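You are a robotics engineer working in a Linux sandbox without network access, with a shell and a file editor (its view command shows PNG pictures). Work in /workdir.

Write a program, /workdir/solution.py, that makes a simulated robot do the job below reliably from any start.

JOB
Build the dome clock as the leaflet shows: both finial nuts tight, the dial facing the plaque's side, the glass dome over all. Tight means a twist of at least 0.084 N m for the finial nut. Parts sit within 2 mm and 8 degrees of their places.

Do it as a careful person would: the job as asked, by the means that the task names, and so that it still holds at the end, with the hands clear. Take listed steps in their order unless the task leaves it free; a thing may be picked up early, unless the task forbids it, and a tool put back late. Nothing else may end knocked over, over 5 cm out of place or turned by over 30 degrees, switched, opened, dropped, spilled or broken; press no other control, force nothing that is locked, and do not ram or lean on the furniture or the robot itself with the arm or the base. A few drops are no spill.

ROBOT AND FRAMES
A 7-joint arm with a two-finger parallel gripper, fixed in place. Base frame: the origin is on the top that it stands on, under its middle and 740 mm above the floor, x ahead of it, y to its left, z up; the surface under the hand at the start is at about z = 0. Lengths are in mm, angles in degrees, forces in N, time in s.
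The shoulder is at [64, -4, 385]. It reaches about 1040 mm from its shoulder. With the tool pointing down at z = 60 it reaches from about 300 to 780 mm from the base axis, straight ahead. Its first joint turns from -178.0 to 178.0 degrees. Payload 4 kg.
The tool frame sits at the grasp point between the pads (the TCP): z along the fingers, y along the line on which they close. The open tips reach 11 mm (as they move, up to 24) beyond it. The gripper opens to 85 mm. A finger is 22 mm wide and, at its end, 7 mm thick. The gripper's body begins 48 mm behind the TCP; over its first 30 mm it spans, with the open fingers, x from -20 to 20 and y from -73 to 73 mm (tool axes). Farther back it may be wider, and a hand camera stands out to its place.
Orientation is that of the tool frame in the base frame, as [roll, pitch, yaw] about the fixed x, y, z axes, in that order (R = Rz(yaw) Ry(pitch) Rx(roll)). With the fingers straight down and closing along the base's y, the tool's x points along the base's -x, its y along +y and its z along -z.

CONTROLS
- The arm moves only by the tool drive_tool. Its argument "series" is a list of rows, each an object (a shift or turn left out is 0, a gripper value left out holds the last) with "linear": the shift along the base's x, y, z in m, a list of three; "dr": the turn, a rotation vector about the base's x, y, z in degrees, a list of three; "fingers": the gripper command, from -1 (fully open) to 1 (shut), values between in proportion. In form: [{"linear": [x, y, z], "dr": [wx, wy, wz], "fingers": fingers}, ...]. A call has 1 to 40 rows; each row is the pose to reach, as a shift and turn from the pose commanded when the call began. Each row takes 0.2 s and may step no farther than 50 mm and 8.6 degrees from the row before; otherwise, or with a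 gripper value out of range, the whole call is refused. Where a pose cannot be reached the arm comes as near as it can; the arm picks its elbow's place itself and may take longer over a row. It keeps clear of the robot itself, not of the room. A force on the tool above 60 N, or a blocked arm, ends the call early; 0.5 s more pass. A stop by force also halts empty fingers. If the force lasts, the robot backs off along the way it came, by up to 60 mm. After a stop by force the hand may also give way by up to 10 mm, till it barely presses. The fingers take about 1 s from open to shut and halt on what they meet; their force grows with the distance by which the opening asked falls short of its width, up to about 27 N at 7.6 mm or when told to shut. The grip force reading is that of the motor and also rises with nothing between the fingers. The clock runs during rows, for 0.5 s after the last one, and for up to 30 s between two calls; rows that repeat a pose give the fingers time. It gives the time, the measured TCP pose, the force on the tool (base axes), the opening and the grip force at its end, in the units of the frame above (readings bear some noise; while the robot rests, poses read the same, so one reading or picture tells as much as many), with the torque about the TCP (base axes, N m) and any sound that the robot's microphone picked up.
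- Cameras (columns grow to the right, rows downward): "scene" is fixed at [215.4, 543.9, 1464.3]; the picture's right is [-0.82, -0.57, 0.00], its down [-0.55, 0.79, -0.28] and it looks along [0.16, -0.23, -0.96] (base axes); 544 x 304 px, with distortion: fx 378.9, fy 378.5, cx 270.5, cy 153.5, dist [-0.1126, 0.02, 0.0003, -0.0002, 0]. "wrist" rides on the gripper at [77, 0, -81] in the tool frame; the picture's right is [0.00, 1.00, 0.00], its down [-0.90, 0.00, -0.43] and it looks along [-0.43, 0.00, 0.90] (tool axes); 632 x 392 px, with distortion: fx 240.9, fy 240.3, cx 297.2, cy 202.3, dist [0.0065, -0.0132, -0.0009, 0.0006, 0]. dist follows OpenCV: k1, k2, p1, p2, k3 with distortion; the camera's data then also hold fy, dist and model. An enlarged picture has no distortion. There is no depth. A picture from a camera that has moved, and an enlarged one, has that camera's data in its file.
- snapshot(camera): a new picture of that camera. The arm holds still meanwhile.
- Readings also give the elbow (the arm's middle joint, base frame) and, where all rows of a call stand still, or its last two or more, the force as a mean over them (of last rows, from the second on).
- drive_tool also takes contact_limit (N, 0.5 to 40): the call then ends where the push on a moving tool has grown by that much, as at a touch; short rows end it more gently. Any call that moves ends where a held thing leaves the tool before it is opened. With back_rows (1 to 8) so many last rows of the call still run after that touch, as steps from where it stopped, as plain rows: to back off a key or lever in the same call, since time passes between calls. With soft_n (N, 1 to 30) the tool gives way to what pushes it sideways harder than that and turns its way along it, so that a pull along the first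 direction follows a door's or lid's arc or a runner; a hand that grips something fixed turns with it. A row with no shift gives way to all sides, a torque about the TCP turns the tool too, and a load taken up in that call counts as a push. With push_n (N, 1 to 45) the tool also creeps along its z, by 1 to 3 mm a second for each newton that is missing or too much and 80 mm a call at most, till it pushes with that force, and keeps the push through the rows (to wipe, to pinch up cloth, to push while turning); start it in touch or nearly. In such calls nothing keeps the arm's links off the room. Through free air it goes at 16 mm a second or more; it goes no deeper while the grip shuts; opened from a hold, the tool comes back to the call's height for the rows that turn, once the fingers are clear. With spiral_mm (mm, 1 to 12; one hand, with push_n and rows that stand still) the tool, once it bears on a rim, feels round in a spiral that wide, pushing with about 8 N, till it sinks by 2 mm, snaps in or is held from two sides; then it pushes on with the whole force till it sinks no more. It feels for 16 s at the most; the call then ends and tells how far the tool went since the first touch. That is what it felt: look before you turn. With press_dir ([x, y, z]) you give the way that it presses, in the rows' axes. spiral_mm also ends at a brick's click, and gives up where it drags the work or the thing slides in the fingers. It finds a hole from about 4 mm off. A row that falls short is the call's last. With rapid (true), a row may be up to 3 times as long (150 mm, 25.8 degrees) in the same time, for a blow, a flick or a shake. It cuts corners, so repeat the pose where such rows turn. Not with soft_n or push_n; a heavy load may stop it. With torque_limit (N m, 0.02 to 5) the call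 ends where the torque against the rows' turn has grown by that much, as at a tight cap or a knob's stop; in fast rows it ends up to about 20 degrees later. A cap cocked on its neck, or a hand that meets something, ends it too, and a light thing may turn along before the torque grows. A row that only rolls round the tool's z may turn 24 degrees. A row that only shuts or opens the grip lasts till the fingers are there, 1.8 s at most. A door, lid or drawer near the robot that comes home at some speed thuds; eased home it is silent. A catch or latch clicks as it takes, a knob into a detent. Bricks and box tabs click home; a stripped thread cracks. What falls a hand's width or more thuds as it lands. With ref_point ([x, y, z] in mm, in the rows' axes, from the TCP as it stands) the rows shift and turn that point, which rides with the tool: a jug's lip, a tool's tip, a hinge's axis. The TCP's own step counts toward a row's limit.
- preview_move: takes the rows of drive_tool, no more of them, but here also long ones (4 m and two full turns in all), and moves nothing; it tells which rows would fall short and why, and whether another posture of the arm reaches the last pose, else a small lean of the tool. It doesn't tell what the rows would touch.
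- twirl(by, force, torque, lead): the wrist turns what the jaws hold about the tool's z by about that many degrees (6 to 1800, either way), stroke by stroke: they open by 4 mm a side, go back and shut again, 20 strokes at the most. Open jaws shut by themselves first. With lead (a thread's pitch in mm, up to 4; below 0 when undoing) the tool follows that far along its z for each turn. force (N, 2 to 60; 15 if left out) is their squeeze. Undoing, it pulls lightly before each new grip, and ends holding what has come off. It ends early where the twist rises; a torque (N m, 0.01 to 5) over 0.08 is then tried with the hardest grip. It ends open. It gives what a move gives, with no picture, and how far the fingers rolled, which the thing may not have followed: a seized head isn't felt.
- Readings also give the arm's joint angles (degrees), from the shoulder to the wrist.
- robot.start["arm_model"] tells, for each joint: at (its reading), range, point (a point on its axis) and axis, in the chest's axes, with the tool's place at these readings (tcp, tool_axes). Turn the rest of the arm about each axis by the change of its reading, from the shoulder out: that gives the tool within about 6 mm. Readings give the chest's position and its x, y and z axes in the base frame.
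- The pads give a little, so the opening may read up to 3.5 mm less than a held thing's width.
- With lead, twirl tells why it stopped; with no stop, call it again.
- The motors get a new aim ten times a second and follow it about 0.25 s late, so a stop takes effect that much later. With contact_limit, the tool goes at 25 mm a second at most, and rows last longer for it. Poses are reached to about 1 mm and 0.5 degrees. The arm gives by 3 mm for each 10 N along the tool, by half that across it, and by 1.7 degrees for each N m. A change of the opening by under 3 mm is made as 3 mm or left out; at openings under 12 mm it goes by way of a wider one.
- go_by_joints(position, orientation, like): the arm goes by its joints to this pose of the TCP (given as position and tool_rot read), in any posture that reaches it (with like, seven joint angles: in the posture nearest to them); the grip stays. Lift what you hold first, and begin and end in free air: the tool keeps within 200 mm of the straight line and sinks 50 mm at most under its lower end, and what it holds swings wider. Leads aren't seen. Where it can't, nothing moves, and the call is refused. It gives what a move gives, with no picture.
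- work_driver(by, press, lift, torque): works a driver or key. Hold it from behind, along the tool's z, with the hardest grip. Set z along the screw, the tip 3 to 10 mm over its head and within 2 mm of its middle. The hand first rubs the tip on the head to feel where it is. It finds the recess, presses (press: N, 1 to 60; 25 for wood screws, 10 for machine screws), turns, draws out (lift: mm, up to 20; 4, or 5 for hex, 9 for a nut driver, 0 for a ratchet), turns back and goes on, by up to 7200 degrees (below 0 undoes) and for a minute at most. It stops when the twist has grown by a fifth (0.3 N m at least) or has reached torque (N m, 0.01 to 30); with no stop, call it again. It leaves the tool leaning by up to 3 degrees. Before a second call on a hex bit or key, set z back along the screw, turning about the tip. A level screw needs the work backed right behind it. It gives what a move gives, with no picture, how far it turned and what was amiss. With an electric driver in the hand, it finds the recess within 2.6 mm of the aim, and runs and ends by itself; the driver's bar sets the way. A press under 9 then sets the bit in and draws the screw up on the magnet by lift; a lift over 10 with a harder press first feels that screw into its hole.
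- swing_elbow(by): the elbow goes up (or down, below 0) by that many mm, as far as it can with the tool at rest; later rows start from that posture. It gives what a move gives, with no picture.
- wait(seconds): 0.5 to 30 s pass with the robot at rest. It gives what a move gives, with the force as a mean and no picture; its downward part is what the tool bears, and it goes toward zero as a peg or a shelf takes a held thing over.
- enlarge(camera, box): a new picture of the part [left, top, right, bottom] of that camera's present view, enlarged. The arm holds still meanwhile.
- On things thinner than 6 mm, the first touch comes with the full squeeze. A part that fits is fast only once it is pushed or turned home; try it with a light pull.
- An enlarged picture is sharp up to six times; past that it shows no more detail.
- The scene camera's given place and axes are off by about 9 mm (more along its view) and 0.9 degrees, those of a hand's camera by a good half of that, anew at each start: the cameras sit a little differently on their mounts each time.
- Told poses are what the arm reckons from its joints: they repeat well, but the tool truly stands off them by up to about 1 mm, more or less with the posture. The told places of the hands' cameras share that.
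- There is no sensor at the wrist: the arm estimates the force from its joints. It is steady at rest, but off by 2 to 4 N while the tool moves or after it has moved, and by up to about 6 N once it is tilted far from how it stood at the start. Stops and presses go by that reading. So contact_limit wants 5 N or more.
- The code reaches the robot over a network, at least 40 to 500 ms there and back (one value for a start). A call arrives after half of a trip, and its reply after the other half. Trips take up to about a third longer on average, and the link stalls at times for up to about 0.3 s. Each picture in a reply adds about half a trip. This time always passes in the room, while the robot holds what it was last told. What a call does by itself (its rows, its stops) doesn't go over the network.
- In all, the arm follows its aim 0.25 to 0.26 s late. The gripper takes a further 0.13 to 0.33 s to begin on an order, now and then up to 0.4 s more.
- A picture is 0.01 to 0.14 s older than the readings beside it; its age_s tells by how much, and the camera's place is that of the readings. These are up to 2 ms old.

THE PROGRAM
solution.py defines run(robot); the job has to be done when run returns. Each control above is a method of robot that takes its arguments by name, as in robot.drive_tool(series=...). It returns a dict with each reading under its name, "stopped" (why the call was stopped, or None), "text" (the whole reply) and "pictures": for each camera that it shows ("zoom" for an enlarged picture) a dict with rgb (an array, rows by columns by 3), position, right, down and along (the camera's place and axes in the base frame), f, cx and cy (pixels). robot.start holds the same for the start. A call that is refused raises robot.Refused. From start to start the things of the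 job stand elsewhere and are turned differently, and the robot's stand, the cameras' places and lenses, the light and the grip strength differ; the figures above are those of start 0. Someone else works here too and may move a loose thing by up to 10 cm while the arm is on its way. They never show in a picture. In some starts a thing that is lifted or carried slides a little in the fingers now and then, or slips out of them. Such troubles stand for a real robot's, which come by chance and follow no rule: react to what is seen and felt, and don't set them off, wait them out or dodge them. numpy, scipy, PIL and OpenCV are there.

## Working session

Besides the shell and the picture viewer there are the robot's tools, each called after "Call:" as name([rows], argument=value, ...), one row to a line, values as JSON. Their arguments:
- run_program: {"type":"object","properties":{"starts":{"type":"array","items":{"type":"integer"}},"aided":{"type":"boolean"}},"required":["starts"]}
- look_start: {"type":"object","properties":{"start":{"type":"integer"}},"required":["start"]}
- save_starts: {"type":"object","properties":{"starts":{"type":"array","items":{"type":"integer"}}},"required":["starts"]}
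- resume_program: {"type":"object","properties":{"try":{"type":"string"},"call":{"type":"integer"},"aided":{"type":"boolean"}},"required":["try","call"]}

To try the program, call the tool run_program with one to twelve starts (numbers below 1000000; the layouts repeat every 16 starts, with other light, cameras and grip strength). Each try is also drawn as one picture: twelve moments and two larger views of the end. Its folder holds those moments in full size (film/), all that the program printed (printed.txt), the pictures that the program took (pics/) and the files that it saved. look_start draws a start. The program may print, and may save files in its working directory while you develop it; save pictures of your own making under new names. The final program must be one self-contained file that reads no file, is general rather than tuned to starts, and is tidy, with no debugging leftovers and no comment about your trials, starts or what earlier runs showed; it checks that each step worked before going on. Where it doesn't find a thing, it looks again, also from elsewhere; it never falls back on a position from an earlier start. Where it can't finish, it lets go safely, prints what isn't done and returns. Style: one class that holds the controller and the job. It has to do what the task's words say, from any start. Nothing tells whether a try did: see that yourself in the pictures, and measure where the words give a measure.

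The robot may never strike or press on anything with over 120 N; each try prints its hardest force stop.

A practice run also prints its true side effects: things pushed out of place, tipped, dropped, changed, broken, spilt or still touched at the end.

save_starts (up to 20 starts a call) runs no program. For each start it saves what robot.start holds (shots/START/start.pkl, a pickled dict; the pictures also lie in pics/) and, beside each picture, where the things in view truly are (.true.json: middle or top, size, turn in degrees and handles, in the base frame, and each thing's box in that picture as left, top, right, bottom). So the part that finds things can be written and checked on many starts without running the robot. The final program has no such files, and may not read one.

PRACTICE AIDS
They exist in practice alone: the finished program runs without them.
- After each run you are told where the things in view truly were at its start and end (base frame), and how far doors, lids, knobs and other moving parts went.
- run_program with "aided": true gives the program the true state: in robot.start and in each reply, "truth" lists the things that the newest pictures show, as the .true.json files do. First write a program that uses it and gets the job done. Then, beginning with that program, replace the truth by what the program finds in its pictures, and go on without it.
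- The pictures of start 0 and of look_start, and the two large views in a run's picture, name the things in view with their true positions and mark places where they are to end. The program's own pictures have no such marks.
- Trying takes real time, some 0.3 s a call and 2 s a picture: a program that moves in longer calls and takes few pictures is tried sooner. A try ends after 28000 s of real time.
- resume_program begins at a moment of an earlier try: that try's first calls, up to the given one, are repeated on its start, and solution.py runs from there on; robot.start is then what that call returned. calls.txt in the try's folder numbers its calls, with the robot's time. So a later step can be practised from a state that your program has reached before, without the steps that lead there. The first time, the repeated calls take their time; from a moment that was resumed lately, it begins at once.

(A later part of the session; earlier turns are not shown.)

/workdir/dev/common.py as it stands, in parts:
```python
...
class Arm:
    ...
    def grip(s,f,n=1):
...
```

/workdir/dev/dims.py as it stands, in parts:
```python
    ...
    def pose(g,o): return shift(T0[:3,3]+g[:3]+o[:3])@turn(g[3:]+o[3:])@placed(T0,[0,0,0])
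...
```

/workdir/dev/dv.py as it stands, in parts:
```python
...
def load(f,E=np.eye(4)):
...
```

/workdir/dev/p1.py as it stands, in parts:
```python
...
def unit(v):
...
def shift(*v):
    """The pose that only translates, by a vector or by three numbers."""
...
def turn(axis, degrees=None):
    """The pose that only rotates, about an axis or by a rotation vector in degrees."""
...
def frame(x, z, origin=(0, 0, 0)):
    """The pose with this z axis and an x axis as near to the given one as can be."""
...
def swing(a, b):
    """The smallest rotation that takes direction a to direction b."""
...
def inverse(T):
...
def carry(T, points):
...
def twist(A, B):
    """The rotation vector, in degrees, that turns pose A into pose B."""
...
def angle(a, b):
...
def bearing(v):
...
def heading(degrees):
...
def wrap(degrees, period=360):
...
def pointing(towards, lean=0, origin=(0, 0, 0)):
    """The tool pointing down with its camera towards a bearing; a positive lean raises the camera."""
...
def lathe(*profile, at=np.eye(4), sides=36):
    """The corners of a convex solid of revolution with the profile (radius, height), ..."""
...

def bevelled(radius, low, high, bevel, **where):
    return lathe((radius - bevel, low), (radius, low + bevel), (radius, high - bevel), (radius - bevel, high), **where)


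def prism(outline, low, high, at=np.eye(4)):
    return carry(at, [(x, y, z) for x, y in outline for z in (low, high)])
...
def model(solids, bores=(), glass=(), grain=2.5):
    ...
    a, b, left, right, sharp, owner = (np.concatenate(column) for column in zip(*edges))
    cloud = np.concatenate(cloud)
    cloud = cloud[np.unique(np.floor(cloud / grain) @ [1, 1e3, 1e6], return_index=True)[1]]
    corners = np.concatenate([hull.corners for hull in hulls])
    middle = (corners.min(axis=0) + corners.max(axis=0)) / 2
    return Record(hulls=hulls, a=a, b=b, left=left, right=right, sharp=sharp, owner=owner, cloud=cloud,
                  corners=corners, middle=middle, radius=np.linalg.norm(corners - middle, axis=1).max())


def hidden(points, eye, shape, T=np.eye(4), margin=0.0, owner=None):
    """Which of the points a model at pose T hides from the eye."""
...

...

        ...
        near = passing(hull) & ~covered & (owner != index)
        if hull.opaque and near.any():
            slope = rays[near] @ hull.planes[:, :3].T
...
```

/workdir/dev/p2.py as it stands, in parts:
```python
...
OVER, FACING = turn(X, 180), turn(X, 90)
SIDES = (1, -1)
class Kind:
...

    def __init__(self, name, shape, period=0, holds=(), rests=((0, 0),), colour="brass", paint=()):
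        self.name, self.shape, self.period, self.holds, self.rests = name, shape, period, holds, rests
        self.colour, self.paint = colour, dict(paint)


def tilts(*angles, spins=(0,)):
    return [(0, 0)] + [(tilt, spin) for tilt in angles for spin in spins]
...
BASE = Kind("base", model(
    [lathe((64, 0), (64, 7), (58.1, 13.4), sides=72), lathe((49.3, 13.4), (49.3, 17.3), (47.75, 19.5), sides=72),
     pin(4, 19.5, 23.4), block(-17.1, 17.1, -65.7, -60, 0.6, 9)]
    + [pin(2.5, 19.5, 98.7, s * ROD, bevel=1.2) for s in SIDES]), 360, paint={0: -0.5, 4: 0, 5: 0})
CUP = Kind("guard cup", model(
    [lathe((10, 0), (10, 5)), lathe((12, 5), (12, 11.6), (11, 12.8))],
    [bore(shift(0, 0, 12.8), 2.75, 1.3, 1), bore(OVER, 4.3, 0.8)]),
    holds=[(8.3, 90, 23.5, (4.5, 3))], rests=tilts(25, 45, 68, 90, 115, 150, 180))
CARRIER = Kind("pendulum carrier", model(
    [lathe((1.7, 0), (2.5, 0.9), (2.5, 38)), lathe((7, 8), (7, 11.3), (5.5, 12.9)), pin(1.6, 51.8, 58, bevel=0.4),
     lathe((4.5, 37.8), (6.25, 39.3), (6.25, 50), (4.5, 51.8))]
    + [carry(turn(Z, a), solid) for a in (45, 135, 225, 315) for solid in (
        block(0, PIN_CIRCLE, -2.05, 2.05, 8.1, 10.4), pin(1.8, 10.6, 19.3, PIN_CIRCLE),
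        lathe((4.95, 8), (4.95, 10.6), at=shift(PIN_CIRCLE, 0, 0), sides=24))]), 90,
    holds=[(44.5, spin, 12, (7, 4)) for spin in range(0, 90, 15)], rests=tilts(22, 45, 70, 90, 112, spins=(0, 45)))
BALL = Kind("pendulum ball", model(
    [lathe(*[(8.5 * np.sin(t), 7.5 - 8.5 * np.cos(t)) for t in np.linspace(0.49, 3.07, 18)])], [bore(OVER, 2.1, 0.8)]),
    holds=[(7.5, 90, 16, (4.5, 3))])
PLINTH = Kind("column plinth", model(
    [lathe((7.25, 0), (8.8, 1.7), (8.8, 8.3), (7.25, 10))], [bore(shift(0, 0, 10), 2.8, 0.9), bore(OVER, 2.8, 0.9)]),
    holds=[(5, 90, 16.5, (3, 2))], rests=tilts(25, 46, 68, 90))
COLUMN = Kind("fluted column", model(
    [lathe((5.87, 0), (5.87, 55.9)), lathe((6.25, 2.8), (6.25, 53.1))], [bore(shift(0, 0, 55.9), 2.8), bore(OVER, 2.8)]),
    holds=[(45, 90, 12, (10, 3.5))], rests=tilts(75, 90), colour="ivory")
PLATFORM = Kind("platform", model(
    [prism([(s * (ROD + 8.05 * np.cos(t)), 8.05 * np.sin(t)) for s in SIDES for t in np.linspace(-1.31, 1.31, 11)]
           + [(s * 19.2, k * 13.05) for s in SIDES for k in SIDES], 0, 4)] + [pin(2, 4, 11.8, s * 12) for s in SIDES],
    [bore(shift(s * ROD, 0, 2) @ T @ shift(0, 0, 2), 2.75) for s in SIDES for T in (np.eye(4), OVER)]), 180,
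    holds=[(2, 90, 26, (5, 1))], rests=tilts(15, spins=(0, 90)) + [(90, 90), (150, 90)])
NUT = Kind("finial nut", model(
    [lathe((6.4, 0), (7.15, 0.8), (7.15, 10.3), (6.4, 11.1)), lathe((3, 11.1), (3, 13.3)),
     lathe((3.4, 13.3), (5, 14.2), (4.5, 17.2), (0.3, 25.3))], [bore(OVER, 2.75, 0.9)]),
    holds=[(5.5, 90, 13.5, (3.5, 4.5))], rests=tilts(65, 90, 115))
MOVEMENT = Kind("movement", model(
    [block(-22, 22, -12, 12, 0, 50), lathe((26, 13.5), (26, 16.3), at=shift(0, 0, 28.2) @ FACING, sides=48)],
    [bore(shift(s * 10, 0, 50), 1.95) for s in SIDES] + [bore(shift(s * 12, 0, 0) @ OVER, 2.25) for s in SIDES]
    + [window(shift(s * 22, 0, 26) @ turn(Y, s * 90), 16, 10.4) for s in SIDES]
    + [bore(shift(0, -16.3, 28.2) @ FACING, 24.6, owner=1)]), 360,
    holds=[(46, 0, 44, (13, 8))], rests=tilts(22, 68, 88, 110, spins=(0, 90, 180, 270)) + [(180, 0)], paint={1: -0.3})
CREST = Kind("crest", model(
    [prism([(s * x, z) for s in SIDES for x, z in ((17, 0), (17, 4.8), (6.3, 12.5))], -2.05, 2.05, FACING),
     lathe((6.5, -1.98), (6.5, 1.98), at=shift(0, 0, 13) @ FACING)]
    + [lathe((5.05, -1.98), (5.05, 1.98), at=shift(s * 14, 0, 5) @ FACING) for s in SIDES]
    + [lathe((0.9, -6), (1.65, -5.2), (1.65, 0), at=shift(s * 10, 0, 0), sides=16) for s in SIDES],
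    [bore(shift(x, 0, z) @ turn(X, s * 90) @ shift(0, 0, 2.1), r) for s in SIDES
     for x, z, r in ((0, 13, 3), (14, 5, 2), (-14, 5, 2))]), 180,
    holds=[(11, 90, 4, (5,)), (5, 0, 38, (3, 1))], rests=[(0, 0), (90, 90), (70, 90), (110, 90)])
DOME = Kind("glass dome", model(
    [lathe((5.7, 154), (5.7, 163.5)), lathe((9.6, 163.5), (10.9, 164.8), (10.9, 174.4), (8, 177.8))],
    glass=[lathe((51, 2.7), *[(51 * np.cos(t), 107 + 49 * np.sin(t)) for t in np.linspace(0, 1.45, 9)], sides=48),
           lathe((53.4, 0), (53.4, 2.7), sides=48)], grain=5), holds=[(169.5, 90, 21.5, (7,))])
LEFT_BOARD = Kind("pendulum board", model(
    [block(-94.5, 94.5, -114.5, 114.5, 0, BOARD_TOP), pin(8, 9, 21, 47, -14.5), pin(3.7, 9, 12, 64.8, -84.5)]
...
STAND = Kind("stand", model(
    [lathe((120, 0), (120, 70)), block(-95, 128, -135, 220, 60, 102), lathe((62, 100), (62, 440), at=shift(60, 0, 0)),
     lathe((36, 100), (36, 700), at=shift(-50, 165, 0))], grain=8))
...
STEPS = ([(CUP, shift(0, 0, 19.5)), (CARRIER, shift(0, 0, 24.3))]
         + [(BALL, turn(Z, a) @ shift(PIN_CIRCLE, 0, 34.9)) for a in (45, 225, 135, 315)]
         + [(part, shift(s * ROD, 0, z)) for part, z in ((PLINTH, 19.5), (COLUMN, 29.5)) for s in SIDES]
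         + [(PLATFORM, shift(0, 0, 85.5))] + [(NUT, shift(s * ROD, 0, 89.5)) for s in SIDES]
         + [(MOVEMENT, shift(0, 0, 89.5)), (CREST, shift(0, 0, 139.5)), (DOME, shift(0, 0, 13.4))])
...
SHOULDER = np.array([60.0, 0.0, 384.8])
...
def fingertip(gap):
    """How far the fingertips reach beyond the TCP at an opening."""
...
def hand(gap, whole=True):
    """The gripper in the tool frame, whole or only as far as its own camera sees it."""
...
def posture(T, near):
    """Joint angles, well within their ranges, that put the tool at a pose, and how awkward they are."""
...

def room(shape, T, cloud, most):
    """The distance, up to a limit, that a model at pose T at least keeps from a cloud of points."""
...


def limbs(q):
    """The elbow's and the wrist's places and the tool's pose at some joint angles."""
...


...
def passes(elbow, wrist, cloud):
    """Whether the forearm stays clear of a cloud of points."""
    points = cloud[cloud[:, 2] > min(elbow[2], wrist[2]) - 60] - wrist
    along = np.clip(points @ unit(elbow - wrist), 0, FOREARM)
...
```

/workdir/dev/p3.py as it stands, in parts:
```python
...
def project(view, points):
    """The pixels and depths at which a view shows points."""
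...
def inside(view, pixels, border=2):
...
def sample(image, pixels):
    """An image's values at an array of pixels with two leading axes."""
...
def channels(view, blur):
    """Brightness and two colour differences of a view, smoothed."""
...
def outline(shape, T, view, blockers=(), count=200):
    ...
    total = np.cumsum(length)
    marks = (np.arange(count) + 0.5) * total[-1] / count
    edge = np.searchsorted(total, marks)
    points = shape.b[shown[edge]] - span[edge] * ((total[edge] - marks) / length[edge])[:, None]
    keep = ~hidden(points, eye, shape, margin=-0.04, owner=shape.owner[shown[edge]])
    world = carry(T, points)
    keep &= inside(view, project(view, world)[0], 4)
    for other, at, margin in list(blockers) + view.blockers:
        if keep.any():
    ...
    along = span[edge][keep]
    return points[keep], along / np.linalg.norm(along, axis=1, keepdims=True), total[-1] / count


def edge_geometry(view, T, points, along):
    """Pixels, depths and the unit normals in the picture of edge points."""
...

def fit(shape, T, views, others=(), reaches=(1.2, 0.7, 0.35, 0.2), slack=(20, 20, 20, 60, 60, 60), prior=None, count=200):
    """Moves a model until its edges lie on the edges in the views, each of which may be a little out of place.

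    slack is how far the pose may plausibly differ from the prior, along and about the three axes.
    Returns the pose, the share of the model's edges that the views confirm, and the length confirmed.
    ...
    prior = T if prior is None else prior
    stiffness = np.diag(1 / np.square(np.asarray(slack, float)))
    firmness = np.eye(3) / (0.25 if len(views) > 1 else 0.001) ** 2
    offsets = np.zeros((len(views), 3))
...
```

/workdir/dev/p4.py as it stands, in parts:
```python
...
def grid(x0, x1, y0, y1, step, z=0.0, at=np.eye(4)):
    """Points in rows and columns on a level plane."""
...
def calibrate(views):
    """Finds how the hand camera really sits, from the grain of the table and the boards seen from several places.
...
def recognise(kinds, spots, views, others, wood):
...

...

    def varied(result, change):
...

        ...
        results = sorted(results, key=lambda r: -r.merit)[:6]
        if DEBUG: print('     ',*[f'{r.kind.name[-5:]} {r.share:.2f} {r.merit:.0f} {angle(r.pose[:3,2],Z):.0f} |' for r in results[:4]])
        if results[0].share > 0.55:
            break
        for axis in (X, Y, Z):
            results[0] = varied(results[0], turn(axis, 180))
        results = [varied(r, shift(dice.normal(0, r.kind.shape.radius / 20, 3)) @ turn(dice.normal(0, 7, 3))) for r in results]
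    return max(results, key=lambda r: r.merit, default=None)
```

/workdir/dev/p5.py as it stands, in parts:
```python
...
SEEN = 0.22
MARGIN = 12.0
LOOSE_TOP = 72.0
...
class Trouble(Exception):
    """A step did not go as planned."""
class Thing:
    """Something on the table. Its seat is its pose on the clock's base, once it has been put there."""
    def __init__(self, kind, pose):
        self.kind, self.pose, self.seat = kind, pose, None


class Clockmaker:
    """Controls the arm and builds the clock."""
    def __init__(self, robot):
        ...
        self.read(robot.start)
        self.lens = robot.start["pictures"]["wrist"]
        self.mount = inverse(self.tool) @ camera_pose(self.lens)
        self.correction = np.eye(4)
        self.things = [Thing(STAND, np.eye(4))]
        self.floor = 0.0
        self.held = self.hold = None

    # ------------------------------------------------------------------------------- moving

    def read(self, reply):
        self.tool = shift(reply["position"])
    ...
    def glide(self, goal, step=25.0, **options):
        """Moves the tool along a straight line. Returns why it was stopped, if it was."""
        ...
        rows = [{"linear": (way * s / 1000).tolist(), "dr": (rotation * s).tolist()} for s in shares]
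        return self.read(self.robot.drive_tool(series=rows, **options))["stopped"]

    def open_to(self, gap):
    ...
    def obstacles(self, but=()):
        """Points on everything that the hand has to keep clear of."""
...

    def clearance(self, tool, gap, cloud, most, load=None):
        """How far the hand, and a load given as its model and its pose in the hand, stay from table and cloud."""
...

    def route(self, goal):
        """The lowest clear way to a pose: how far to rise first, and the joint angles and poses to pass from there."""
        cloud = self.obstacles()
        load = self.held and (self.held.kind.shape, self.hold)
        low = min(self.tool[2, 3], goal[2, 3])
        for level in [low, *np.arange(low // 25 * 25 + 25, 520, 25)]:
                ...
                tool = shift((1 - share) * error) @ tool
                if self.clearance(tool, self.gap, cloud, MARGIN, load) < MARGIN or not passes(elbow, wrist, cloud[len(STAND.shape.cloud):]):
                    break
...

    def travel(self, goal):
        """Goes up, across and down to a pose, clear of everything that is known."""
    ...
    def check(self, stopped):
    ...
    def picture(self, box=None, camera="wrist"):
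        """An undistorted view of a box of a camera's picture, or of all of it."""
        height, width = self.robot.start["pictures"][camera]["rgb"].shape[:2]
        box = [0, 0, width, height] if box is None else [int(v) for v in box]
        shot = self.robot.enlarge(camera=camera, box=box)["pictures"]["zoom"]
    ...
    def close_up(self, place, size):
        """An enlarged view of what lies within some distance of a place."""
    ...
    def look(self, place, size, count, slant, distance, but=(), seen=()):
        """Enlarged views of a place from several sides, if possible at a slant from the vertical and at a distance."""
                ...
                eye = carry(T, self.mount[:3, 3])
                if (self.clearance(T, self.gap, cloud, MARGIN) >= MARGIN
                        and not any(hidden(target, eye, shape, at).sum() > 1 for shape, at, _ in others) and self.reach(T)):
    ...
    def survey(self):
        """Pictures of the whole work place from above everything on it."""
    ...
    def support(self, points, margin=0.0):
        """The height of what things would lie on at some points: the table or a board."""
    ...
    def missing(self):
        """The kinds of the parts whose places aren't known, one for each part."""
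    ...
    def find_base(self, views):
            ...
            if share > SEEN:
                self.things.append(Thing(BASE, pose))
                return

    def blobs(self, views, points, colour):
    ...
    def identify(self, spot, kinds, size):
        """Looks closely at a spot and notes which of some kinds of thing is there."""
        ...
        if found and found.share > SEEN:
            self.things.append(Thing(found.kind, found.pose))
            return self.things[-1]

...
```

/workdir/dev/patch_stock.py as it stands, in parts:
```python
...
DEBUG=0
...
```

View /workdir/pics/t.png

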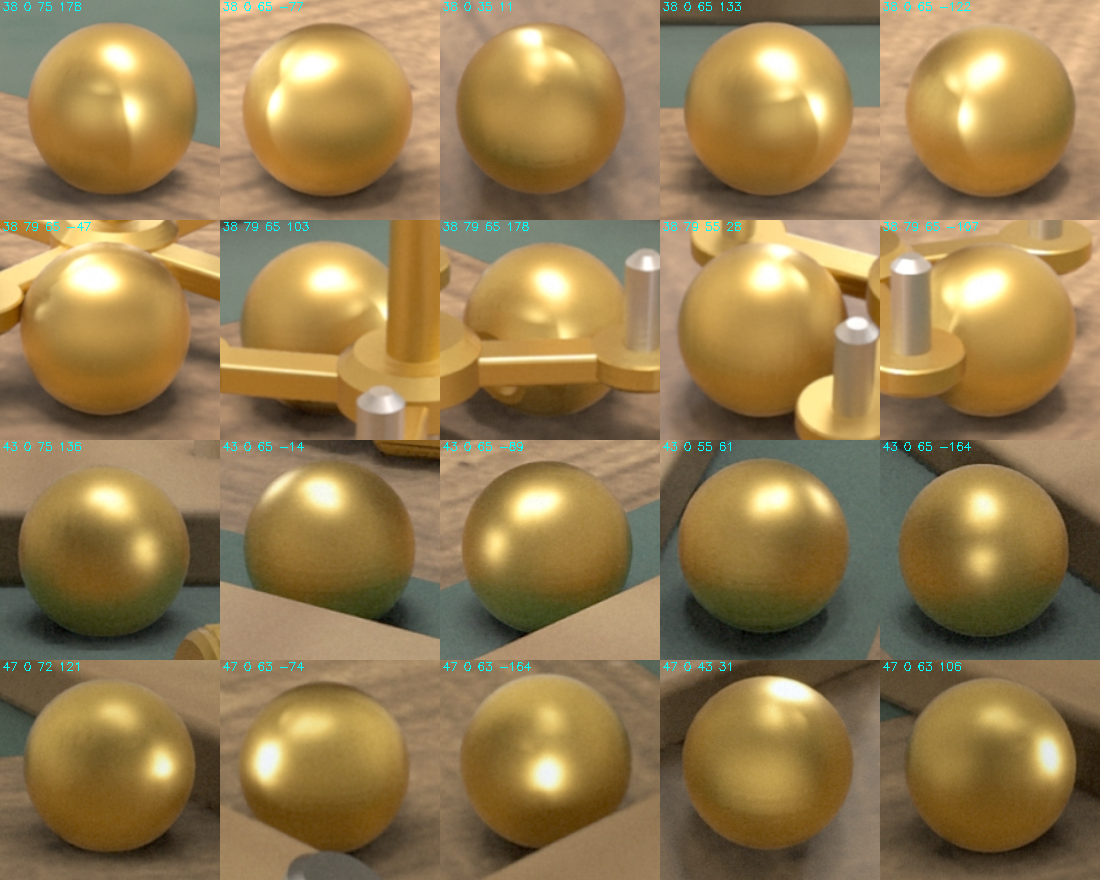

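```bash
cd /workdir && cp -r dev dev_backup1 && python3 - <<'E'
import re
def sub(f,a,b,n=1):
    s=open(f).read(); assert a in s,(f,a); open(f,'w').write(s.replace(a,b,n))
# p1
sub('dev/p1.py','''def bevelled(radius, low, high, bevel, **where):
    return lathe((radius - bevel, low), (radius, low + bevel), (radius, high - bevel), (radius - bevel, high), **where)


''','')
sub('dev/p1.py','''    cloud = np.concatenate(cloud)
    cloud = cloud[np.unique(np.floor(cloud / grain) @ [1, 1e3, 1e6], return_index=True)[1]]
    corners = np.concatenate([hull.corners for hull in hulls])
''','''    corners = np.concatenate([hull.corners for hull in hulls])
    cloud = np.concatenate([corners, *cloud])
    cloud = cloud[np.unique(np.floor(cloud / grain) @ [1, 1e3, 1e6], return_index=True)[1]]
''')
open('dev/p1.py','a').write('''

def touches(shape, T, cloud, margin, below):
    """Whether a model, at pose T or straight above it, comes within a margin of points not well below all of it."""
    corners = carry(T, shape.corners)
    low, high = corners.min(axis=0) - [2 * margin, 2 * margin, below], corners.max(axis=0) + [2 * margin, 2 * margin, 1e4]
    near = cloud[np.all((cloud > low) & (cloud < high), axis=1)]
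    return len(near) > 0 and hidden(near, T[:3, 3] - 1e6 * Z, shape, T, margin, glass=True).any()
''')
sub('dev/p1.py','margin=0.0, owner=None):','margin=0.0, owner=None, glass=False):')
sub('dev/p1.py','if hull.opaque and near.any():','if (hull.opaque or glass) and near.any():')
s=open('dev/p2.py').read()
i=s.index('def room(');j=s.index('def limbs(')
s=s[:i]+s[j:]
open('dev/p2.py','w').write(s)
sub('dev/p2.py','''    """

    def __init__(self, name, shape, period=0, holds=(), rests=((0, 0),), colour="brass", paint=()):
        self.name, self.shape, self.period, self.holds, self.rests = name, shape, period, holds, rests
        self.colour, self.paint = colour, dict(paint)
''','''    host, entry: the kind of part that guides it to its seat, and from how far above the seat.
    settles: the tilt from which it still comes to stand upright when it is let go.
    """

    def __init__(self, name, shape, period=0, holds=(), rests=((0, 0),), colour="brass", paint=(),
                 host=None, entry=0.0, settles=5.0):
        self.name, self.shape, self.period, self.holds, self.rests = name, shape, period, holds, rests
        self.colour, self.paint = colour, dict(paint)
        self.host, self.entry, self.settles = host, entry, settles

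    def nearest(self, goal, T):
        """Of the poses that its symmetry makes equal to a goal, the one nearest to pose T."""
        spin = bearing((inverse(goal) @ swing(T[:3, 2], goal[:3, 2]) @ T)[:3, 0])
        return goal @ turn(Z, spin - wrap(spin, self.period) if self.period else spin)

    def variants(self, T):
        """Poses that its symmetry makes equal to pose T, among them those with a level y axis."""
        if not self.period:
            T = frame(Z if abs(T[2, 2]) < 0.999 else X, T[:3, 2], T[:3, 3])
        return [T @ turn(Z, spin) for spin in range(0, 360, self.period or 15)]
''')
sub('dev/p2.py','rests=tilts(25, 45, 68, 90, 115, 150, 180))','rests=tilts(25, 45, 68, 90, 115, 150, 180),\n    host=BASE, entry=3.9, settles=35)')
sub('dev/p2.py','rests=tilts(22, 45, 70, 90, 112, spins=(0, 45)))','rests=tilts(22, 45, 70, 90, 112, spins=(0, 45)),\n    host=CUP, entry=8.0, settles=25)')
sub('dev/p2.py','holds=[(7.5, 90, 16, (4.5, 3))])','holds=[(7.5, 90, 16, (4.5, 3, 2))], host=CARRIER, entry=8.7, settles=10)')
sub('dev/p2.py','holds=[(5, 90, 16.5, (3, 2))], rests=tilts(25, 46, 68, 90))','holds=[(5, 90, 16.5, (3.3, 2, 1))], rests=tilts(25, 46, 68, 90), host=BASE, entry=79.2, settles=35)')
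sub('dev/p2.py','holds=[(45, 90, 12, (10, 3.5))], rests=tilts(75, 90), colour="ivory")','holds=[(45, 90, 12, (10, 3.5))], rests=tilts(75, 90), colour="ivory", host=BASE, entry=69.2)')
sub('dev/p2.py','+ [(90, 90), (150, 90)])','+ [(90, 90), (150, 90)],\n    host=BASE, entry=13.2, settles=60)')
sub('dev/p2.py','holds=[(5.5, 90, 13.5, (3.5, 4.5))], rests=tilts(65, 90, 115))','holds=[(5.5, 90, 13.5, (3.8, 2.5, 1.5))], rests=tilts(65, 90, 115), host=BASE, entry=9.2, settles=25)')
sub('dev/p2.py','holds=[(46, 0, 44, (13, 8))], rests=tilts(22, 68, 88, 110, spins=(0, 90, 180, 270)) + [(180, 0)], paint={1: -0.3})',
 '''holds=[(46, side, 44, (13, 8)) for side in (0, 180)] + [(34, side, 28.3, (12, 7)) for side in (90, 270)],
    rests=tilts(22, 68, 88, 110, spins=(0, 90, 180, 270)) + [(180, 0)], paint={1: -0.3},
    host=PLATFORM, entry=7.8, settles=15)''')
sub('dev/p2.py','rests=[(0, 0), (90, 90), (70, 90), (110, 90)])','rests=[(0, 0), (90, 90), (70, 90), (110, 90)],\n    host=MOVEMENT, entry=6.0, settles=0.1)')
sub('dev/p2.py','holds=[(169.5, 90, 21.5, (7,))])','\n    holds=[(169.5, 90, 21.5, (7,))], host=BASE, entry=146.0)')
sub('dev/p2.py',', \n    holds=[(169.5',',\n    holds=[(169.5')
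# p3: outline spreads its points over what is in the picture; slack axes
sub('dev/p3.py','''    marks = (np.arange(count) + 0.5) * total[-1] / count
    edge = np.searchsorted(total, marks)
    points = shape.b[shown[edge]] - span[edge] * ((total[edge] - marks) / length[edge])[:, None]
    keep = ~hidden(points, eye, shape, margin=-0.04, owner=shape.owner[shown[edge]])
    world = carry(T, points)
    keep &= inside(view, project(view, world)[0], 4)
''','''    spacing = total[-1] / count / 12
    marks = (np.arange(12 * count) + 0.5) * spacing
    edge = np.searchsorted(total, marks)
    points = shape.b[shown[edge]] - span[edge] * ((total[edge] - marks) / length[edge])[:, None]
    framed = np.nonzero(inside(view, project(view, carry(T, points))[0], 4))[0]
    stride = max(1, round(len(framed) / count))
    points, edge = points[framed[::stride]], edge[framed[::stride]]
    keep = ~hidden(points, eye, shape, margin=-0.04, owner=shape.owner[shown[edge]])
    world = carry(T, points)
''')
sub('dev/p3.py','keepdims=True), total[-1] / count','keepdims=True), stride * spacing')
sub('dev/p3.py','''slack=(20, 20, 20, 60, 60, 60), prior=None, count=200):''','''slack=(20, 20, 20, 60, 60, 60),
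        prior=None, count=200, axes=np.eye(3)):''')
sub('dev/p3.py','along and about the three axes.','along and about the three given axes.')
sub('dev/p3.py','''    stiffness = np.diag(1 / np.square(np.asarray(slack, float)))
''','''    both = np.kron(np.eye(2), axes)
    stiffness = both / np.square(np.asarray(slack, float)) @ both.T
''')
E
cat > dev/p4b.py <<'E'


def find_hole(ball, views, others):
    """The likeliest direction of a ball's hole, and how plainly the views show its rims there."""
    count = 4000
    tilt = np.arccos(np.linspace(-0.999, 0.9, count))
    axes = Rotation.from_euler("yz", np.column_stack([tilt, 2.39996 * np.arange(count)])).as_matrix().transpose(0, 2, 1)
    around = np.array([heading(degrees) for degrees in range(0, 360, 18)])
    rims = np.concatenate([radius * around - depth * Z for radius, depth in ((4, 7.5), (2.9, 7.5), (2.1, 6.7))]) @ axes
    along = np.tile(np.cross(Z, around), (3, 1)) @ axes
    scores = np.zeros(count)
    for view in views:
        middle = carry(fit(BALL.shape, ball, [view], others, (1, 0.5, 0.25), (1, 1, 1, 0.1, 0.1, 0.1))[0], 7.5 * Z)
        eye = unit(view.pose[:3, 3] - middle)
        pixels, depth, normal = (values.reshape(count, 60, -1) for values in
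                                 edge_geometry(view, shift(middle), rims.reshape(-1, 3), along.reshape(-1, 3)))
        scale = view.f / depth.mean()
        smooth = channels(view, 0.35 * scale)
        detail = (channels(view, 0.1 * scale) - smooth) / (smooth[..., :1] + 25)
        step = np.linalg.norm(np.subtract(*(sample(detail, pixels + s * 0.16 * scale * normal) for s in SIDES)), axis=-1)
        facing = (-axes[:, 2] @ eye > 0.15)[:, None] | ((rims @ eye > 0) & (np.arange(60) < 20))
        length = np.linalg.norm(np.cross(along, eye), axis=-1) * facing * (np.linalg.norm(np.cross(rims, eye), axis=-1) < 8)
        scores += np.sum(length * (step ** 2 / (step ** 2 + 0.05 ** 2) - 0.3), axis=1)
    return -axes[scores.argmax(), 2], scores.max()


# -------------------------------------------------------------------------------------- gripping

LEANS = np.arange(-40, 70, 2)


@lru_cache(None)
def grips(kind):
    """The ways to hold a kind of thing: its pose in the hand, its width there, and how poor a grip that is."""
    ways = []
    for (height, across, width, depths), pitch, offset in product(kind.holds, range(-150, 151, 5), (0, 3.5, -3.5, 7, -7)):
        for depth in depths:
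            hold = shift(offset, 0, fingertip(width) - depth) @ turn(Y, 180 + pitch) @ turn(Z, 90 - across) @ shift(-Z * height)
            x, y, z = np.abs(carry(hold, kind.shape.cloud) + 45 * Z).T * [[1], [1], [0]] + carry(hold, kind.shape.cloud).T * [[0], [0], [1]]
            if not np.any((x < 12) & (y > width / 2 + 1.5) & (z < fingertip(width) + 1)):
                cost = 0.2 * offset ** 2 + 12 * (depths[0] / depth - 1) + 0.1 * abs(pitch)
                ways.append(Record(hold=hold, width=width, pitch=pitch, cost=cost))
    return ways


def lowest(shape, T):
    return (shape.corners @ T[2, :3]).min() + T[2, 3]


@lru_cache(None)
def undersides(width):
    """For each lean of the tool, which way is up in the hand, and how far the hand reaches down as it lets go."""
    tools = [pointing(0, lean) for lean in LEANS]
    return np.array([T[2, :3] for T in tools]), np.array([lowest(hand(round(width)), T) for T in tools])


def releases(kind, grip):
    """For each lean of the tool, how badly a held thing would stand if set down so, and the TCP's height for that."""
    ups, hand_bottom = undersides(grip.width)
    bottom = (carry(grip.hold, kind.shape.corners) @ ups.T).min(axis=0)
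    tilt = np.degrees(np.arccos(np.clip(ups @ grip.hold[:3, 2], -1, 1)))
    drop = np.maximum(bottom - hand_bottom + 1.3, 0.5)
    cost = np.where(tilt <= kind.settles, 30 * tilt / kind.settles, 100 + np.abs(tilt - 80) / 2)
    return cost + 4 * drop ** 2 + 0.1 * np.abs(LEANS), drop - bottom
E
python3 - <<'E'
s=open('/workdir/dev/p4b.py').read()
a=s[s.index("            x, y, z = np.abs(carry(hold"):s.index("                cost = 0.2")]
s=s.replace(a,'''            x, y, z = carry(hold, kind.shape.cloud).T
            if not np.any((abs(x) < 12) & (abs(y) > width / 2 + 1.5) & (z < fingertip(width) + 1)):
''')
open('/workdir/dev/p4b.py','w').write(s)
E
```

```text
(no output)
```

```bash
cd /workdir && python3 - <<'E'
def sub(f,a,b,n=1):
    s=open(f).read(); assert a in s,(f,a); open(f,'w').write(s.replace(a,b,n))
f='dev/p5.py'
s=open(f).read()
i=s.index('    def clearance(');j=s.index('    def route(')
s=s[:i]+'''    def clear(self, tool, gap, cloud, margin=MARGIN, below=MARGIN, grip=None):
        """Whether the hand, and the held thing if its grip is given, can come straight down to a pose."""
        for shape, T in [(hand(round(gap)), tool)] + ([(self.held.kind.shape, tool @ grip.hold)] if grip else []):
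            corners = carry(T, shape.corners)
            if np.any(corners[:, 2] - below < np.maximum(self.floor, self.support(corners, 2))):
                return False
            if touches(shape, T, cloud, margin, below):
                return False
        return True

'''+s[j:]
open(f,'w').write(s)
sub(f,'''        load = self.held and (self.held.kind.shape, self.hold)
''','')
sub(f,'''if self.clearance(tool, self.gap, cloud, MARGIN, load) < MARGIN or not passes(elbow, wrist, cloud[len(STAND.shape.cloud):]):''','''if not (self.clear(tool, self.gap, cloud, grip=self.grip) and passes(elbow, wrist, cloud)):''')
sub(f,'''(self.clearance(T, self.gap, cloud, MARGIN) >= MARGIN''','''(self.clear(T, self.gap, cloud)''')
sub(f,'self.held = self.hold = None','self.held = self.grip = None')
sub('dev/p2.py','''points = cloud[cloud[:, 2] > min(elbow[2], wrist[2]) - 60] - wrist''','''points = cloud[(cloud[:, 2] > min(elbow[2], wrist[2]) - 60) & (np.hypot(cloud[:, 0], cloud[:, 1]) > 220)] - wrist''')
sub('dev/p2.py','stays clear of a cloud of points."""','stays clear of a cloud of points, leaving out those on the robot\'s own stand."""')
sub(f,'''        return self.read(self.robot.drive_tool(series=rows, **options))["stopped"]
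''','''        stopped = self.read(self.robot.drive_tool(series=rows, **options))["stopped"]
        return stopped or ("it fell short" if np.linalg.norm(goal[:3, 3] - self.tool[:3, 3]) > 4 else None)
''')
sub(f,'''        self.kind, self.pose, self.seat = kind, pose, None
''','''        self.kind, self.pose, self.seat = kind, pose, None
        self.staged = False
''')
sub(f,'''        height, width = self.robot.start["pictures"][camera]["rgb"].shape[:2]
''','''        height, width = self.lenses[camera]["rgb"].shape[:2]
''')
sub(f,'''        self.lens = robot.start["pictures"]["wrist"]
''','''        self.lenses = robot.start["pictures"]
        self.lens = self.lenses["wrist"]
''')
sub(f,'''        self.floor = 0.0
        self.correction, self.table = calibrate(views)
        for view in views:
            view.pose = view.told @ self.correction
        return views
''','''        self.floor = 0.0
        self.correction, self.table = calibrate(views)
        for view in views:
            view.pose = view.told @ self.correction
        return views
''')
sub(f,'''            self.things.append(Thing(found.kind, found.pose))
''','''            if found.kind in (BALL, PLINTH, COLUMN) and found.pose[2, 2] < 0:
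                found.pose = found.pose @ shift(2 * found.kind.shape.middle) @ OVER
            self.things.append(Thing(found.kind, found.pose))
''')
f='dev/p4.py'
sub(f,'''        if DEBUG: print('     ',*[f'{r.kind.name[-5:]} {r.share:.2f} {r.merit:.0f} {angle(r.pose[:3,2],Z):.0f} |' for r in results[:4]])
        if results[0].share > 0.55:
            break
        for axis in (X, Y, Z):
            results[0] = varied(results[0], turn(axis, 180))
''','''        for axis in (X, Y, Z):
            results[0] = varied(results[0], turn(axis, 180))
        if results[0].share > 0.55:
            break
''')
E
cat > dev/p6.py <<'E'

    def search(self, kind, place):
        """Looks for a missing part around a place, and then all over the table."""
        self.open_to(85)
        if place is not None:
            self.floor = 190.0 if DOME in self.missing() else LOOSE_TOP
            views = self.look(place * [1, 1, 0], 150, 4, 22, 400)
            self.scan(views, grid(-170, 170, -170, 170, 2.5, 0, shift(place * [1, 1, 0])))
        if kind in self.missing():
            self.scan(self.survey(), grid(-620, 620, -480, 480, 2.5, 0, self.mat))
        if kind in self.missing():
            raise Trouble(f"no {kind.name} was found")

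    def lose(self, thing):
        """Forgets where a thing is."""
        self.things.remove(thing)
        self.trail[thing.kind] = carry(thing.pose, thing.kind.shape.middle)

    def loose(self, kind):
        """The loose part of a kind that is nearest to the hand, after a search if need be."""
        if not any(thing.kind is kind and thing.seat is None for thing in self.things):
            self.search(kind, self.trail.get(kind))
        return min((thing for thing in self.things if thing.kind is kind and thing.seat is None),
                   key=lambda thing: np.linalg.norm(thing.pose[:3, 3] - self.tool[:3, 3]))

    def note(self, thing, pose):
        """Notes a new pose of a thing; what is seated on it goes along."""
        change, thing.pose = pose @ inverse(thing.pose), pose
        for other in self.things:
            if other.seat is not None and other.kind.host is thing.kind:
                self.note(other, change @ other.pose)

    def refit(self, thing, views, reach, slack):
        """Corrects the pose of a thing by some views, and tells whether they show it."""
        slack = (*slack[:5], slack[5] if thing.kind.period else 0.01)
        others = self.others(thing) + ([(self.held.kind.shape, self.tool @ self.grip.hold, 1.0)] if self.held else [])
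        pose, share, _ = fit(thing.kind.shape, thing.pose, views, others, np.geomspace(reach, 0.2, 5), slack)
        if share > SEEN:
            self.note(thing, pose)
        return share > SEEN

    # ------------------------------------------------------------------------------- planning

    def access(self, kind, grip, pose, cloud, rise):
        """How hard it is to have the hand on a thing at a pose and to rise from there, with the opening to use."""
        tool = pose @ inverse(grip.hold)
        joints, awkward = posture(tool, self.joints)
        best = Record(cost=np.inf)
        if joints is None or posture(shift(Z * rise) @ tool, joints)[0] is None or not passes(*limbs(joints)[:2], cloud):
            return best
        own = carry(pose, kind.shape.cloud)
        for penalty, play, margin in ((30, 6, 1), (12, 9, 2), (0, 9, 4)):
            gap = max(grip.width + play, 13)
            if not (all(self.clear(tool, opening, cloud, margin, 1.0) for opening in (gap, grip.width))
                    and not touches(hand(round(gap)), tool, own, 1.0, 1.0)):
                break
            best = Record(cost=penalty + 0.3 * awkward, tool=tool, pose=pose, gap=gap, grip=grip)
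        return best

    def goal(self, kind, seat):
        """The pose in which a part is to sit, given its seat on the base."""
        host = next(thing for thing in self.things if thing.kind is kind.host)
        return host.pose @ inverse(host.seat) @ seat

    def placing(self, kind, grip, seat, cloud):
        """The best way to put a part, held with some grip, on its seat, and from how high it has to drop there."""
        best = Record(cost=np.inf)
        if kind is NUT and (abs(grip.hold[0, 3]) > 1.5 or angle(grip.hold[:3, 2], -Z) > 4):
            return best
        for drop in [2.5] if kind is BALL else [0.7] + [drop for drop in (3, 6, 9) if drop < kind.entry - 4]:
            for pose in kind.variants(shift(Z * drop) @ self.goal(kind, seat)) if 3 * drop < best.cost else ():
                way = self.access(kind, grip, pose, cloud, kind.entry + 25)
                way.cost, way.drop = way.cost + 3 * drop, drop
                best = min(best, way, key=lambda way: way.cost)
        return best

    def choose_grip(self, thing, estimate, outlook):
        """The best way to pick a thing up. What follows is judged by a quick estimate and by a thorough outlook."""
        kind, cloud = thing.kind, self.obstacles(but=[thing])
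        poses = np.array(kind.variants(thing.pose))
        options = []
        for grip in grips(kind):
            bound = grip.cost + estimate(grip)
            tools = poses @ inverse(grip.hold)
            bottoms = (tools[:, 2, :3] @ hand(round(grip.width)).corners.T).min(axis=1) + tools[:, 2, 3]
            above = (bottoms > self.support(thing.pose[:3, 3], -8) + 1) & (tools[:, 2, 2] < -0.3) & (bound < np.inf)
            options += [(bound + 30 * abs(tools[i, 2, 1]) + self.dice.random(), grip, poses[i]) for i in np.nonzero(above)[0]]
        best, outlooks = Record(cost=np.inf), {}
        for bound, grip, pose in sorted(options, key=lambda option: option[0]):
            if bound > best.cost - 15 or len(outlooks) > 40:
                break
            if outlooks.get(id(grip), 0) < np.inf:
                way = self.access(kind, grip, pose, cloud, 50)
                if bound + way.cost < best.cost:
                    if id(grip) not in outlooks:
                        outlooks[id(grip)] = outlook(grip, cloud)
                    way.cost += bound + outlooks[id(grip)]
                    best = min(best, way, key=lambda way: way.cost)
        return best

    def free_spots(self):
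        """Places on the table with room all around, the best first."""
        points = grid(-100, 700, -600, 700, 20).reshape(-1, 3)
        out = np.linalg.norm((points - SHOULDER)[:, :2], axis=1)
        directions = np.array([(self.mat @ turn(Z, degrees))[:2, 0] for degrees in range(0, 360, 15)]).T
        on_table = np.all(points[:, :2] @ directions < np.percentile(self.table @ directions, 99.7, axis=0) - 50, axis=1)
        points, out = (values[on_table & (out > 330) & (out < 640)] for values in (points, out))
        cloud = self.obstacles()[::4]
        space = (cdist(points[:, :2], cloud[:, :2]) - 0.7 * np.minimum(cloud[:, 2], 150)).min(axis=1)
        return points[np.argsort(0.25 * np.abs(out - 450) - np.minimum(space, 90) + 10 * self.dice.random(len(out)))]

    # ------------------------------------------------------------------------------- handling

    def stereo(self, place, size):
        """Close views of a place from where the hand is and, if there is room, from a little to the side before."""
        here, cloud, views = self.tool, self.obstacles(), []
        for side in SIDES:
            aside = shift(Z * 15) @ here @ shift(0, 45 * side, 0)
            if all(self.clear(shift(Z * 15) @ here @ shift(0, step * side, 0), self.gap, cloud, 5, 5, self.grip)
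                   for step in (9, 18, 27, 36, 45)) and posture(aside, self.joints)[0] is not None:
                self.check(self.glide(shift(Z * 15) @ here))
                self.check(self.glide(aside))
                views.append(self.close_up(place, size))
                self.check(self.glide(shift(Z * 15) @ here))
                self.check(self.glide(here))
                break
        return views + [self.close_up(place, size)]

    def pick(self, thing, way):
        """Takes a thing, after a last look at where it is, and lifts it."""
        kind, grip = thing.kind, way.grip
        thing.pose = way.pose
        self.open_to(way.gap)
        self.travel(shift(Z * 25) @ way.tool)
        views = self.stereo(carry(thing.pose, kind.shape.middle), kind.shape.radius + 6)
        level = thing.pose[2, 2] > 0.9998
        seen = self.refit(thing, views, 2.5, (3, 3, 0.7, 0.1, 0.1, 5) if level or kind is BALL else (3, 3, 1, 4, 4, 4))
        if not seen:
            self.lose(thing)
            raise Trouble(f"the {kind.name} is no longer where it was")
        tool = thing.pose @ inverse(grip.hold)
        tool[2, 3] = max(tool[2, 3], way.tool[2, 3] - 0.5)
        self.check(self.glide(shift(Z * 15) @ tool, 5, contact_limit=7))
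        self.check(self.glide(tool, 3, contact_limit=7))
        self.held, self.grip = thing, Record(hold=inverse(self.tool) @ thing.pose, width=grip.width)
        self.open_to(0)
        if not -4.5 < self.gap - grip.width < 2.5:
            self.let_go(way.gap)
            self.lose(thing)
            raise Trouble(f"the fingers missed the {kind.name}")
        self.check(self.glide(shift(Z * 22) @ self.tool, 4))
        self.sight_held()

    def sight_held(self):
        """Measures how the held thing lies in the hand, where it may have slid. Returns the view."""
        kind, expected = self.held.kind, self.tool @ self.grip.hold
        view = self.close_up(carry(expected, kind.shape.middle) - 4 * Z, kind.shape.radius + 10)
        pitch = 0.01 if kind is BALL else 1.0

        def settle(T, play):
            return fit(kind.shape, T, [view], self.others(), np.geomspace(0.6 + play / 3, 0.2, 5),
                       (play, 0.6, play, 0.5 * pitch, 4 * play * pitch, 0.5 * pitch), expected, axes=self.tool[:3, :3])

        pose, share, _ = settle(expected, 0.7)
        if share < 0.4 or np.linalg.norm(pose[:3, 3] - expected[:3, 3]) > 1.5:
            pivot = self.tool @ shift(Z * (fingertip(self.grip.width) - 4))
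            starts = [pivot @ shift(x, 0, z) @ turn(Y, tilt) @ inverse(pivot) @ expected
                      for x, z, tilt in product((0, 4, -4), (0, 4, -4, 8), (0,) if kind is BALL else (0, 12, -12))]
            pose, share, _ = max((settle(T, 5) for T in starts), key=lambda result: result[1] * result[2])
        if share < SEEN:
            raise Trouble(f"the {kind.name} is not seen in the fingers")
        self.grip.hold = inverse(self.tool) @ pose
        return view

    def let_go(self, gap):
        """Opens the fingers and rises clear of what they held."""
        thing = self.held
        thing.pose = self.tool @ self.grip.hold
        self.held = self.grip = None
        self.open_to(gap)
        self.check(self.glide(shift(Z * 25) @ self.tool, 5))

    def set_down(self):
        """Puts the held thing on a free spot, as upright as the hand can, and sees how it came to rest."""
        kind, cloud = self.held.kind, self.obstacles()
        costs, heights = releases(kind, self.grip)
        best = Record(cost=np.inf)
        for i in np.argsort(costs)[:30]:
            for rank, spot in enumerate(self.free_spots()[:40:3]):
                for towards in range(0, 360, 20) if costs[i] + 4 * rank < best.cost - 15 else ():
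                    pose = pointing(towards, LEANS[i], Z * heights[i]) @ self.grip.hold
                    pose = shift(spot - carry(pose, kind.shape.middle) * [1, 1, 0]) @ pose
                    way = self.access(kind, self.grip, pose, cloud, 50)
                    way.cost, way.spot = way.cost + costs[i] + 4 * rank, spot
                    best = min(best, way, key=lambda way: way.cost)
        if best.cost == np.inf:
            raise Trouble(f"there is no place to set the {kind.name} down")
        self.travel(shift(Z * 15) @ best.tool)
        self.glide(best.tool, 2, contact_limit=6)
        thing = self.held
        self.let_go(best.gap + 4)
        self.lose(thing)
        self.open_to(85)
        self.floor = kind.shape.radius
        thing = self.identify(best.spot, [kind], 8 + 1.3 * kind.shape.radius)
        self.floor = 0.0
        if thing:
            thing.staged = True

    def examine_ball(self, ball):
        """Looks all around a ball for its hole. One that shows no hole stands on it."""
        self.open_to(85)
        middle = carry(ball.pose, 7.5 * Z)
        views = self.look(middle, 12, 2, 35, 135, but=[ball]) + self.look(middle, 12, 6, 75, 135, but=[ball])
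        if not self.refit(ball, views, 1.5, (2, 2, 0.7, 0.01, 0.01, 0.01)):
            self.lose(ball)
            raise Trouble("the ball is no longer where it was")
        middle = carry(ball.pose, 7.5 * Z)
        hole, plainness = find_hole(ball.pose, views, self.others(ball))
        ball.pose = shift(middle) @ swing(-Z, hole if plainness > 12 else -Z) @ shift(-7.5 * Z)

    def fetch(self, kind, seat):
        """Takes a part of a kind with a grip that serves to put it on its seat, by way of a free spot if need be."""
        for _ in range(6):
            thing = self.loose(kind)
            if kind is BALL and thing.staged:
                self.examine_ball(thing)
            upright = angle(thing.pose[:3, 2], Z) < 3 and (kind is not BALL or thing.staged)
            direct = staging = Record(cost=np.inf)
            if upright or kind in (CARRIER, CREST):
                direct = self.choose_grip(thing, lambda grip: 0.4 * abs(grip.pitch),
                                          lambda grip, cloud: self.placing(kind, grip, seat, cloud).cost)
            if direct.cost > 70 and not (thing.staged and direct.cost < np.inf):
                staging = self.choose_grip(thing, lambda grip: releases(kind, grip)[0].min(), lambda grip, cloud: 50)
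            if min(direct.cost, staging.cost) == np.inf:
                raise Trouble(f"the hand cannot get at the {kind.name}")
            self.pick(thing, direct if direct.cost < staging.cost else staging)
            if direct.cost < staging.cost:
                return
            self.set_down()
        raise Trouble(f"the {kind.name} could not be turned upright")

    # ------------------------------------------------------------------------------- building

    def sight_clock(self, kind, view):
        """Measures where the base stands, and in a close view the part that is to guide the next one."""
        base, host = (next(thing for thing in self.things if thing.kind is k) for k in (BASE, kind.host))
        if not self.refit(base, [self.close_up(carry(base.pose, 40 * Z), 75)], 2.5, (2, 2, 0.7, 0.15, 0.15, 2)):
            raise Trouble("the base is not where it was")
        self.refit(host, [view], 1.0, (0.5, 0.5, 0.4, 0.1, 0.1, 10 if host.kind is CARRIER else 0.5))

    def over_seat(self, seat, height):
        """The tool's pose that puts the held part at a height over its seat."""
        kind = self.held.kind
        return shift(Z * height) @ kind.nearest(self.goal(kind, seat), self.tool @ self.grip.hold) @ inverse(self.grip.hold)

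    def insert(self, seat):
        """Brings the held part over its seat, lines it up by sight and lowers it."""
        thing, kind = self.held, self.held.kind
        way = self.placing(kind, self.grip, seat, self.obstacles())
        if way.cost == np.inf:
            raise Trouble(f"the {kind.name} cannot be put in place as it is held")
        self.travel(shift(Z * (kind.entry + 9 - way.drop)) @ way.tool)
        for nudge in (0, 0, 0.8, -0.8):
            for height in (kind.entry + 4, kind.entry + 1.8):
                self.sight_clock(kind, self.sight_held())
                self.check(self.glide(self.over_seat(seat, height), 2))
            aside = shift(nudge * unit(self.tool[:3, 0] * [1, 1, 0]))
            stopped = self.glide(aside @ self.over_seat(seat, max(kind.entry - 4, way.drop)), 0.7, contact_limit=6)
            if not stopped:
                break
            self.check(self.glide(self.over_seat(seat, kind.entry + 7), 3))
        else:
            raise Trouble(f"the {kind.name} does not go on")
        if kind.entry - 4 > way.drop + 0.9:
            self.glide(self.over_seat(seat, way.drop), 3 if kind.entry > 20 else 1, contact_limit=7)
        if kind is NUT:
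            self.tighten()
        self.let_go(way.gap)
        goal = kind.nearest(self.goal(kind, seat), thing.pose)
        thing.pose, thing.seat = goal, inverse(self.goal(kind, np.eye(4))) @ goal
        view = self.close_up(carry(goal, kind.shape.middle), kind.shape.radius + 10)
        seen = self.refit(thing, [view], 1.5, (0.5, 0.5, 3, 2, 2, 5))
        if not seen or np.linalg.norm(thing.pose[:3, 3] - goal[:3, 3]) > 1.8 or np.linalg.norm(twist(goal, thing.pose)) > 6:
            raise Trouble(f"the {kind.name} is not on its seat")
E
python3 - <<'E'
def sub(f,a,b,n=1):
    s=open(f).read(); assert a in s,(f,a); open(f,'w').write(s.replace(a,b,n))
sub('/workdir/dev/p5.py','''        self.held = self.grip = None
''','''        self.held = self.grip = None
        self.trail = {}
        self.dice = np.random.default_rng(1)
''')
sub('/workdir/dev/p5.py','''                self.things.append(Thing(BASE, pose))
''','''                self.things.append(Thing(BASE, pose))
                self.things[-1].seat = np.eye(4)
''')
E
cat > dev/sv.py <<'E'
exec(open('/workdir/dev/dv.py').read())
for f in ('p4','p4b'): exec(open(f'/workdir/dev/{f}.py').read())
exec(open('/workdir/dev/p5.py').read()+open('/workdir/dev/p6.py').read())
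E
sed -n '3,$p' dev_backup1/sv.py >> dev/sv.py
cat > dev/t23.py <<'E'
exec(open('/workdir/dev/sv.py').read())
def offc(s):
    class R: pass
    r=R();r.start=pickle.load(open(f'/workdir/shots/{s%16}/start.pkl','rb'));c=Clockmaker(r);d=stock(s)
    c.mat,c.wood,c.correction,c.table=d.mat,d.wood,d.E,d.table;c.things=[Thing(KN[n],T) for n,T in d.things]
    for t in c.things:
        if t.kind is BASE: t.seat=np.eye(4)
    return c
def desc(w):
    if w.cost==np.inf: return 'NONE'
    T=w.tool;return f"c{w.cost:.0f} p{w.grip.pitch} x{w.grip.hold[0,3]:.0f} w{w.grip.width} g{w.gap} lean{np.degrees(np.arcsin(T[2,0])):.0f}/{np.degrees(np.arcsin(T[2,1])):.0f}"
for s in map(int,sys.argv[1:]):
    c=offc(s);print(s,c.free_spots()[:2,:2].tolist())
    for kind,seat in STEPS:
        t=c.loose(kind);t0=time.time();tilt=angle(t.pose[:3,2],Z);o=f"{kind.name[-8:]:8s} t{tilt:.0f} "
        if tilt>3 and kind is not CARRIER or kind is BALL:
            w=c.choose_grip(t,lambda g:releases(kind,g)[0].min(),lambda g,cl:0);o+='stage '+desc(w)
            if w.cost<np.inf: cs,h=releases(kind,w.grip);i=cs.argmin();o+=f" rel{LEANS[i]} c{cs[i]:.0f} | "
            t.pose=shift(c.free_spots()[0])
        w=c.choose_grip(t,lambda g:0.4*abs(g.pitch),lambda g,cl:c.placing(kind,g,seat,cl).cost);o+='direct '+desc(w)
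        if w.cost<np.inf:
            p=c.placing(kind,w.grip,seat,c.obstacles(but=[t]));b=[x for x in c.things if x.kind is BASE][0].pose
            o+=f" place c{p.cost:.0f} drop{p.drop} g{p.gap} cam{bearing((inverse(b)@p.tool)[:3,0]):.0f}"
        t.pose=c.goal(kind,seat);t.seat=seat;print('  ',o,f'{time.time()-t0:.1f}s')
E
OMP_NUM_THREADS=1 timeout 550 python3 dev/t23.py 37
```

```text
37 [[300.0, 380.0], [320.0, 360.0]]
   uard cup t68 stage c38 p-60 x-11 w23.5 g32.5 lean-8/0 rel54 c12 | direct c9 p0 x-0 w23.5 g32.5 lean0/0 place c5 drop0.7 g32.5 cam13 1.6s
    carrier t0 direct c11 p0 x-0 w12 g21 lean0/-0 place c5 drop0.7 g21 cam75 0.6s
   lum ball t0 stage c4 p0 x-0 w16 g25 lean0/-0 rel0 c1 | direct c41 p5 x-6 w16 g25 lean-5/0 place c24 drop2.5 g25 cam88 8.4s
   lum ball t0 stage c9 p0 x-0 w16 g25 lean0/0 rel0 c1 | direct c40 p-5 x3 w16 g25 lean5/0 place c24 drop2.5 g25 cam88 8.4s
   lum ball t0 stage c8 p0 x-0 w16 g25 lean-0/0 rel0 c1 | direct c59 p5 x-6 w16 g25 lean-5/0 place c42 drop2.5 g22 cam103 6.2s
   lum ball t0 stage c16 p0 x-0 w16 g25 lean0/-0 rel0 c1 | direct c60 p-5 x6 w16 g25 lean5/0 place c43 drop2.5 g22 cam103 6.4s
   n plinth t0 direct c26 p0 x-4 w16.5 g25.5 lean-0/0 place c21 drop6 g25.5 cam-2 10.8s
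   n plinth t0 direct c26 p0 x3 w16.5 g25.5 lean0/0 place c21 drop6 g25.5 cam-2 11.2s
   d column t0 direct c19 p0 x-0 w12 g21 lean-0/-0 place c17 drop0.7 g21 cam13 6.5s
   d column t0 direct c23 p5 x4 w12 g21 lean-5/0 place c17 drop0.7 g21 cam-2 14.5s
   platform t0 direct c10 p0 x-0 w26 g35 lean-0/-0 place c5 drop0.7 g35 cam-0 0.1s
   nial nut t89 stage c69 p30 x-4 w13.5 g22.5 lean59/-0 rel-12 c24 | direct c8 p0 x-0 w13.5 g22.5 lean0/0 place c4 drop0.7 g22.5 cam13 1.3s
   nial nut t90 stage c84 p-90 x-9 w13.5 g22.5 lean0/15 rel66 c40 | direct c9 p0 x-0 w13.5 g22.5 lean0/0 place c4 drop0.7 g22.5 cam13 0.9s
   movement t1 direct c15 p0 x-0 w44 g53 lean1/-0 place c8 drop0.7 g53 cam-90 0.3s
   crest    t0 direct c13 p0 x-0 w38 g47 lean0/-0 place c5 drop0.7 g47 cam90 0.2s
   ass dome t0 direct c6 p0 x-0 w21.5 g30.5 lean0/-0 place c4 drop0.7 g30.5 cam13 0.6s
```

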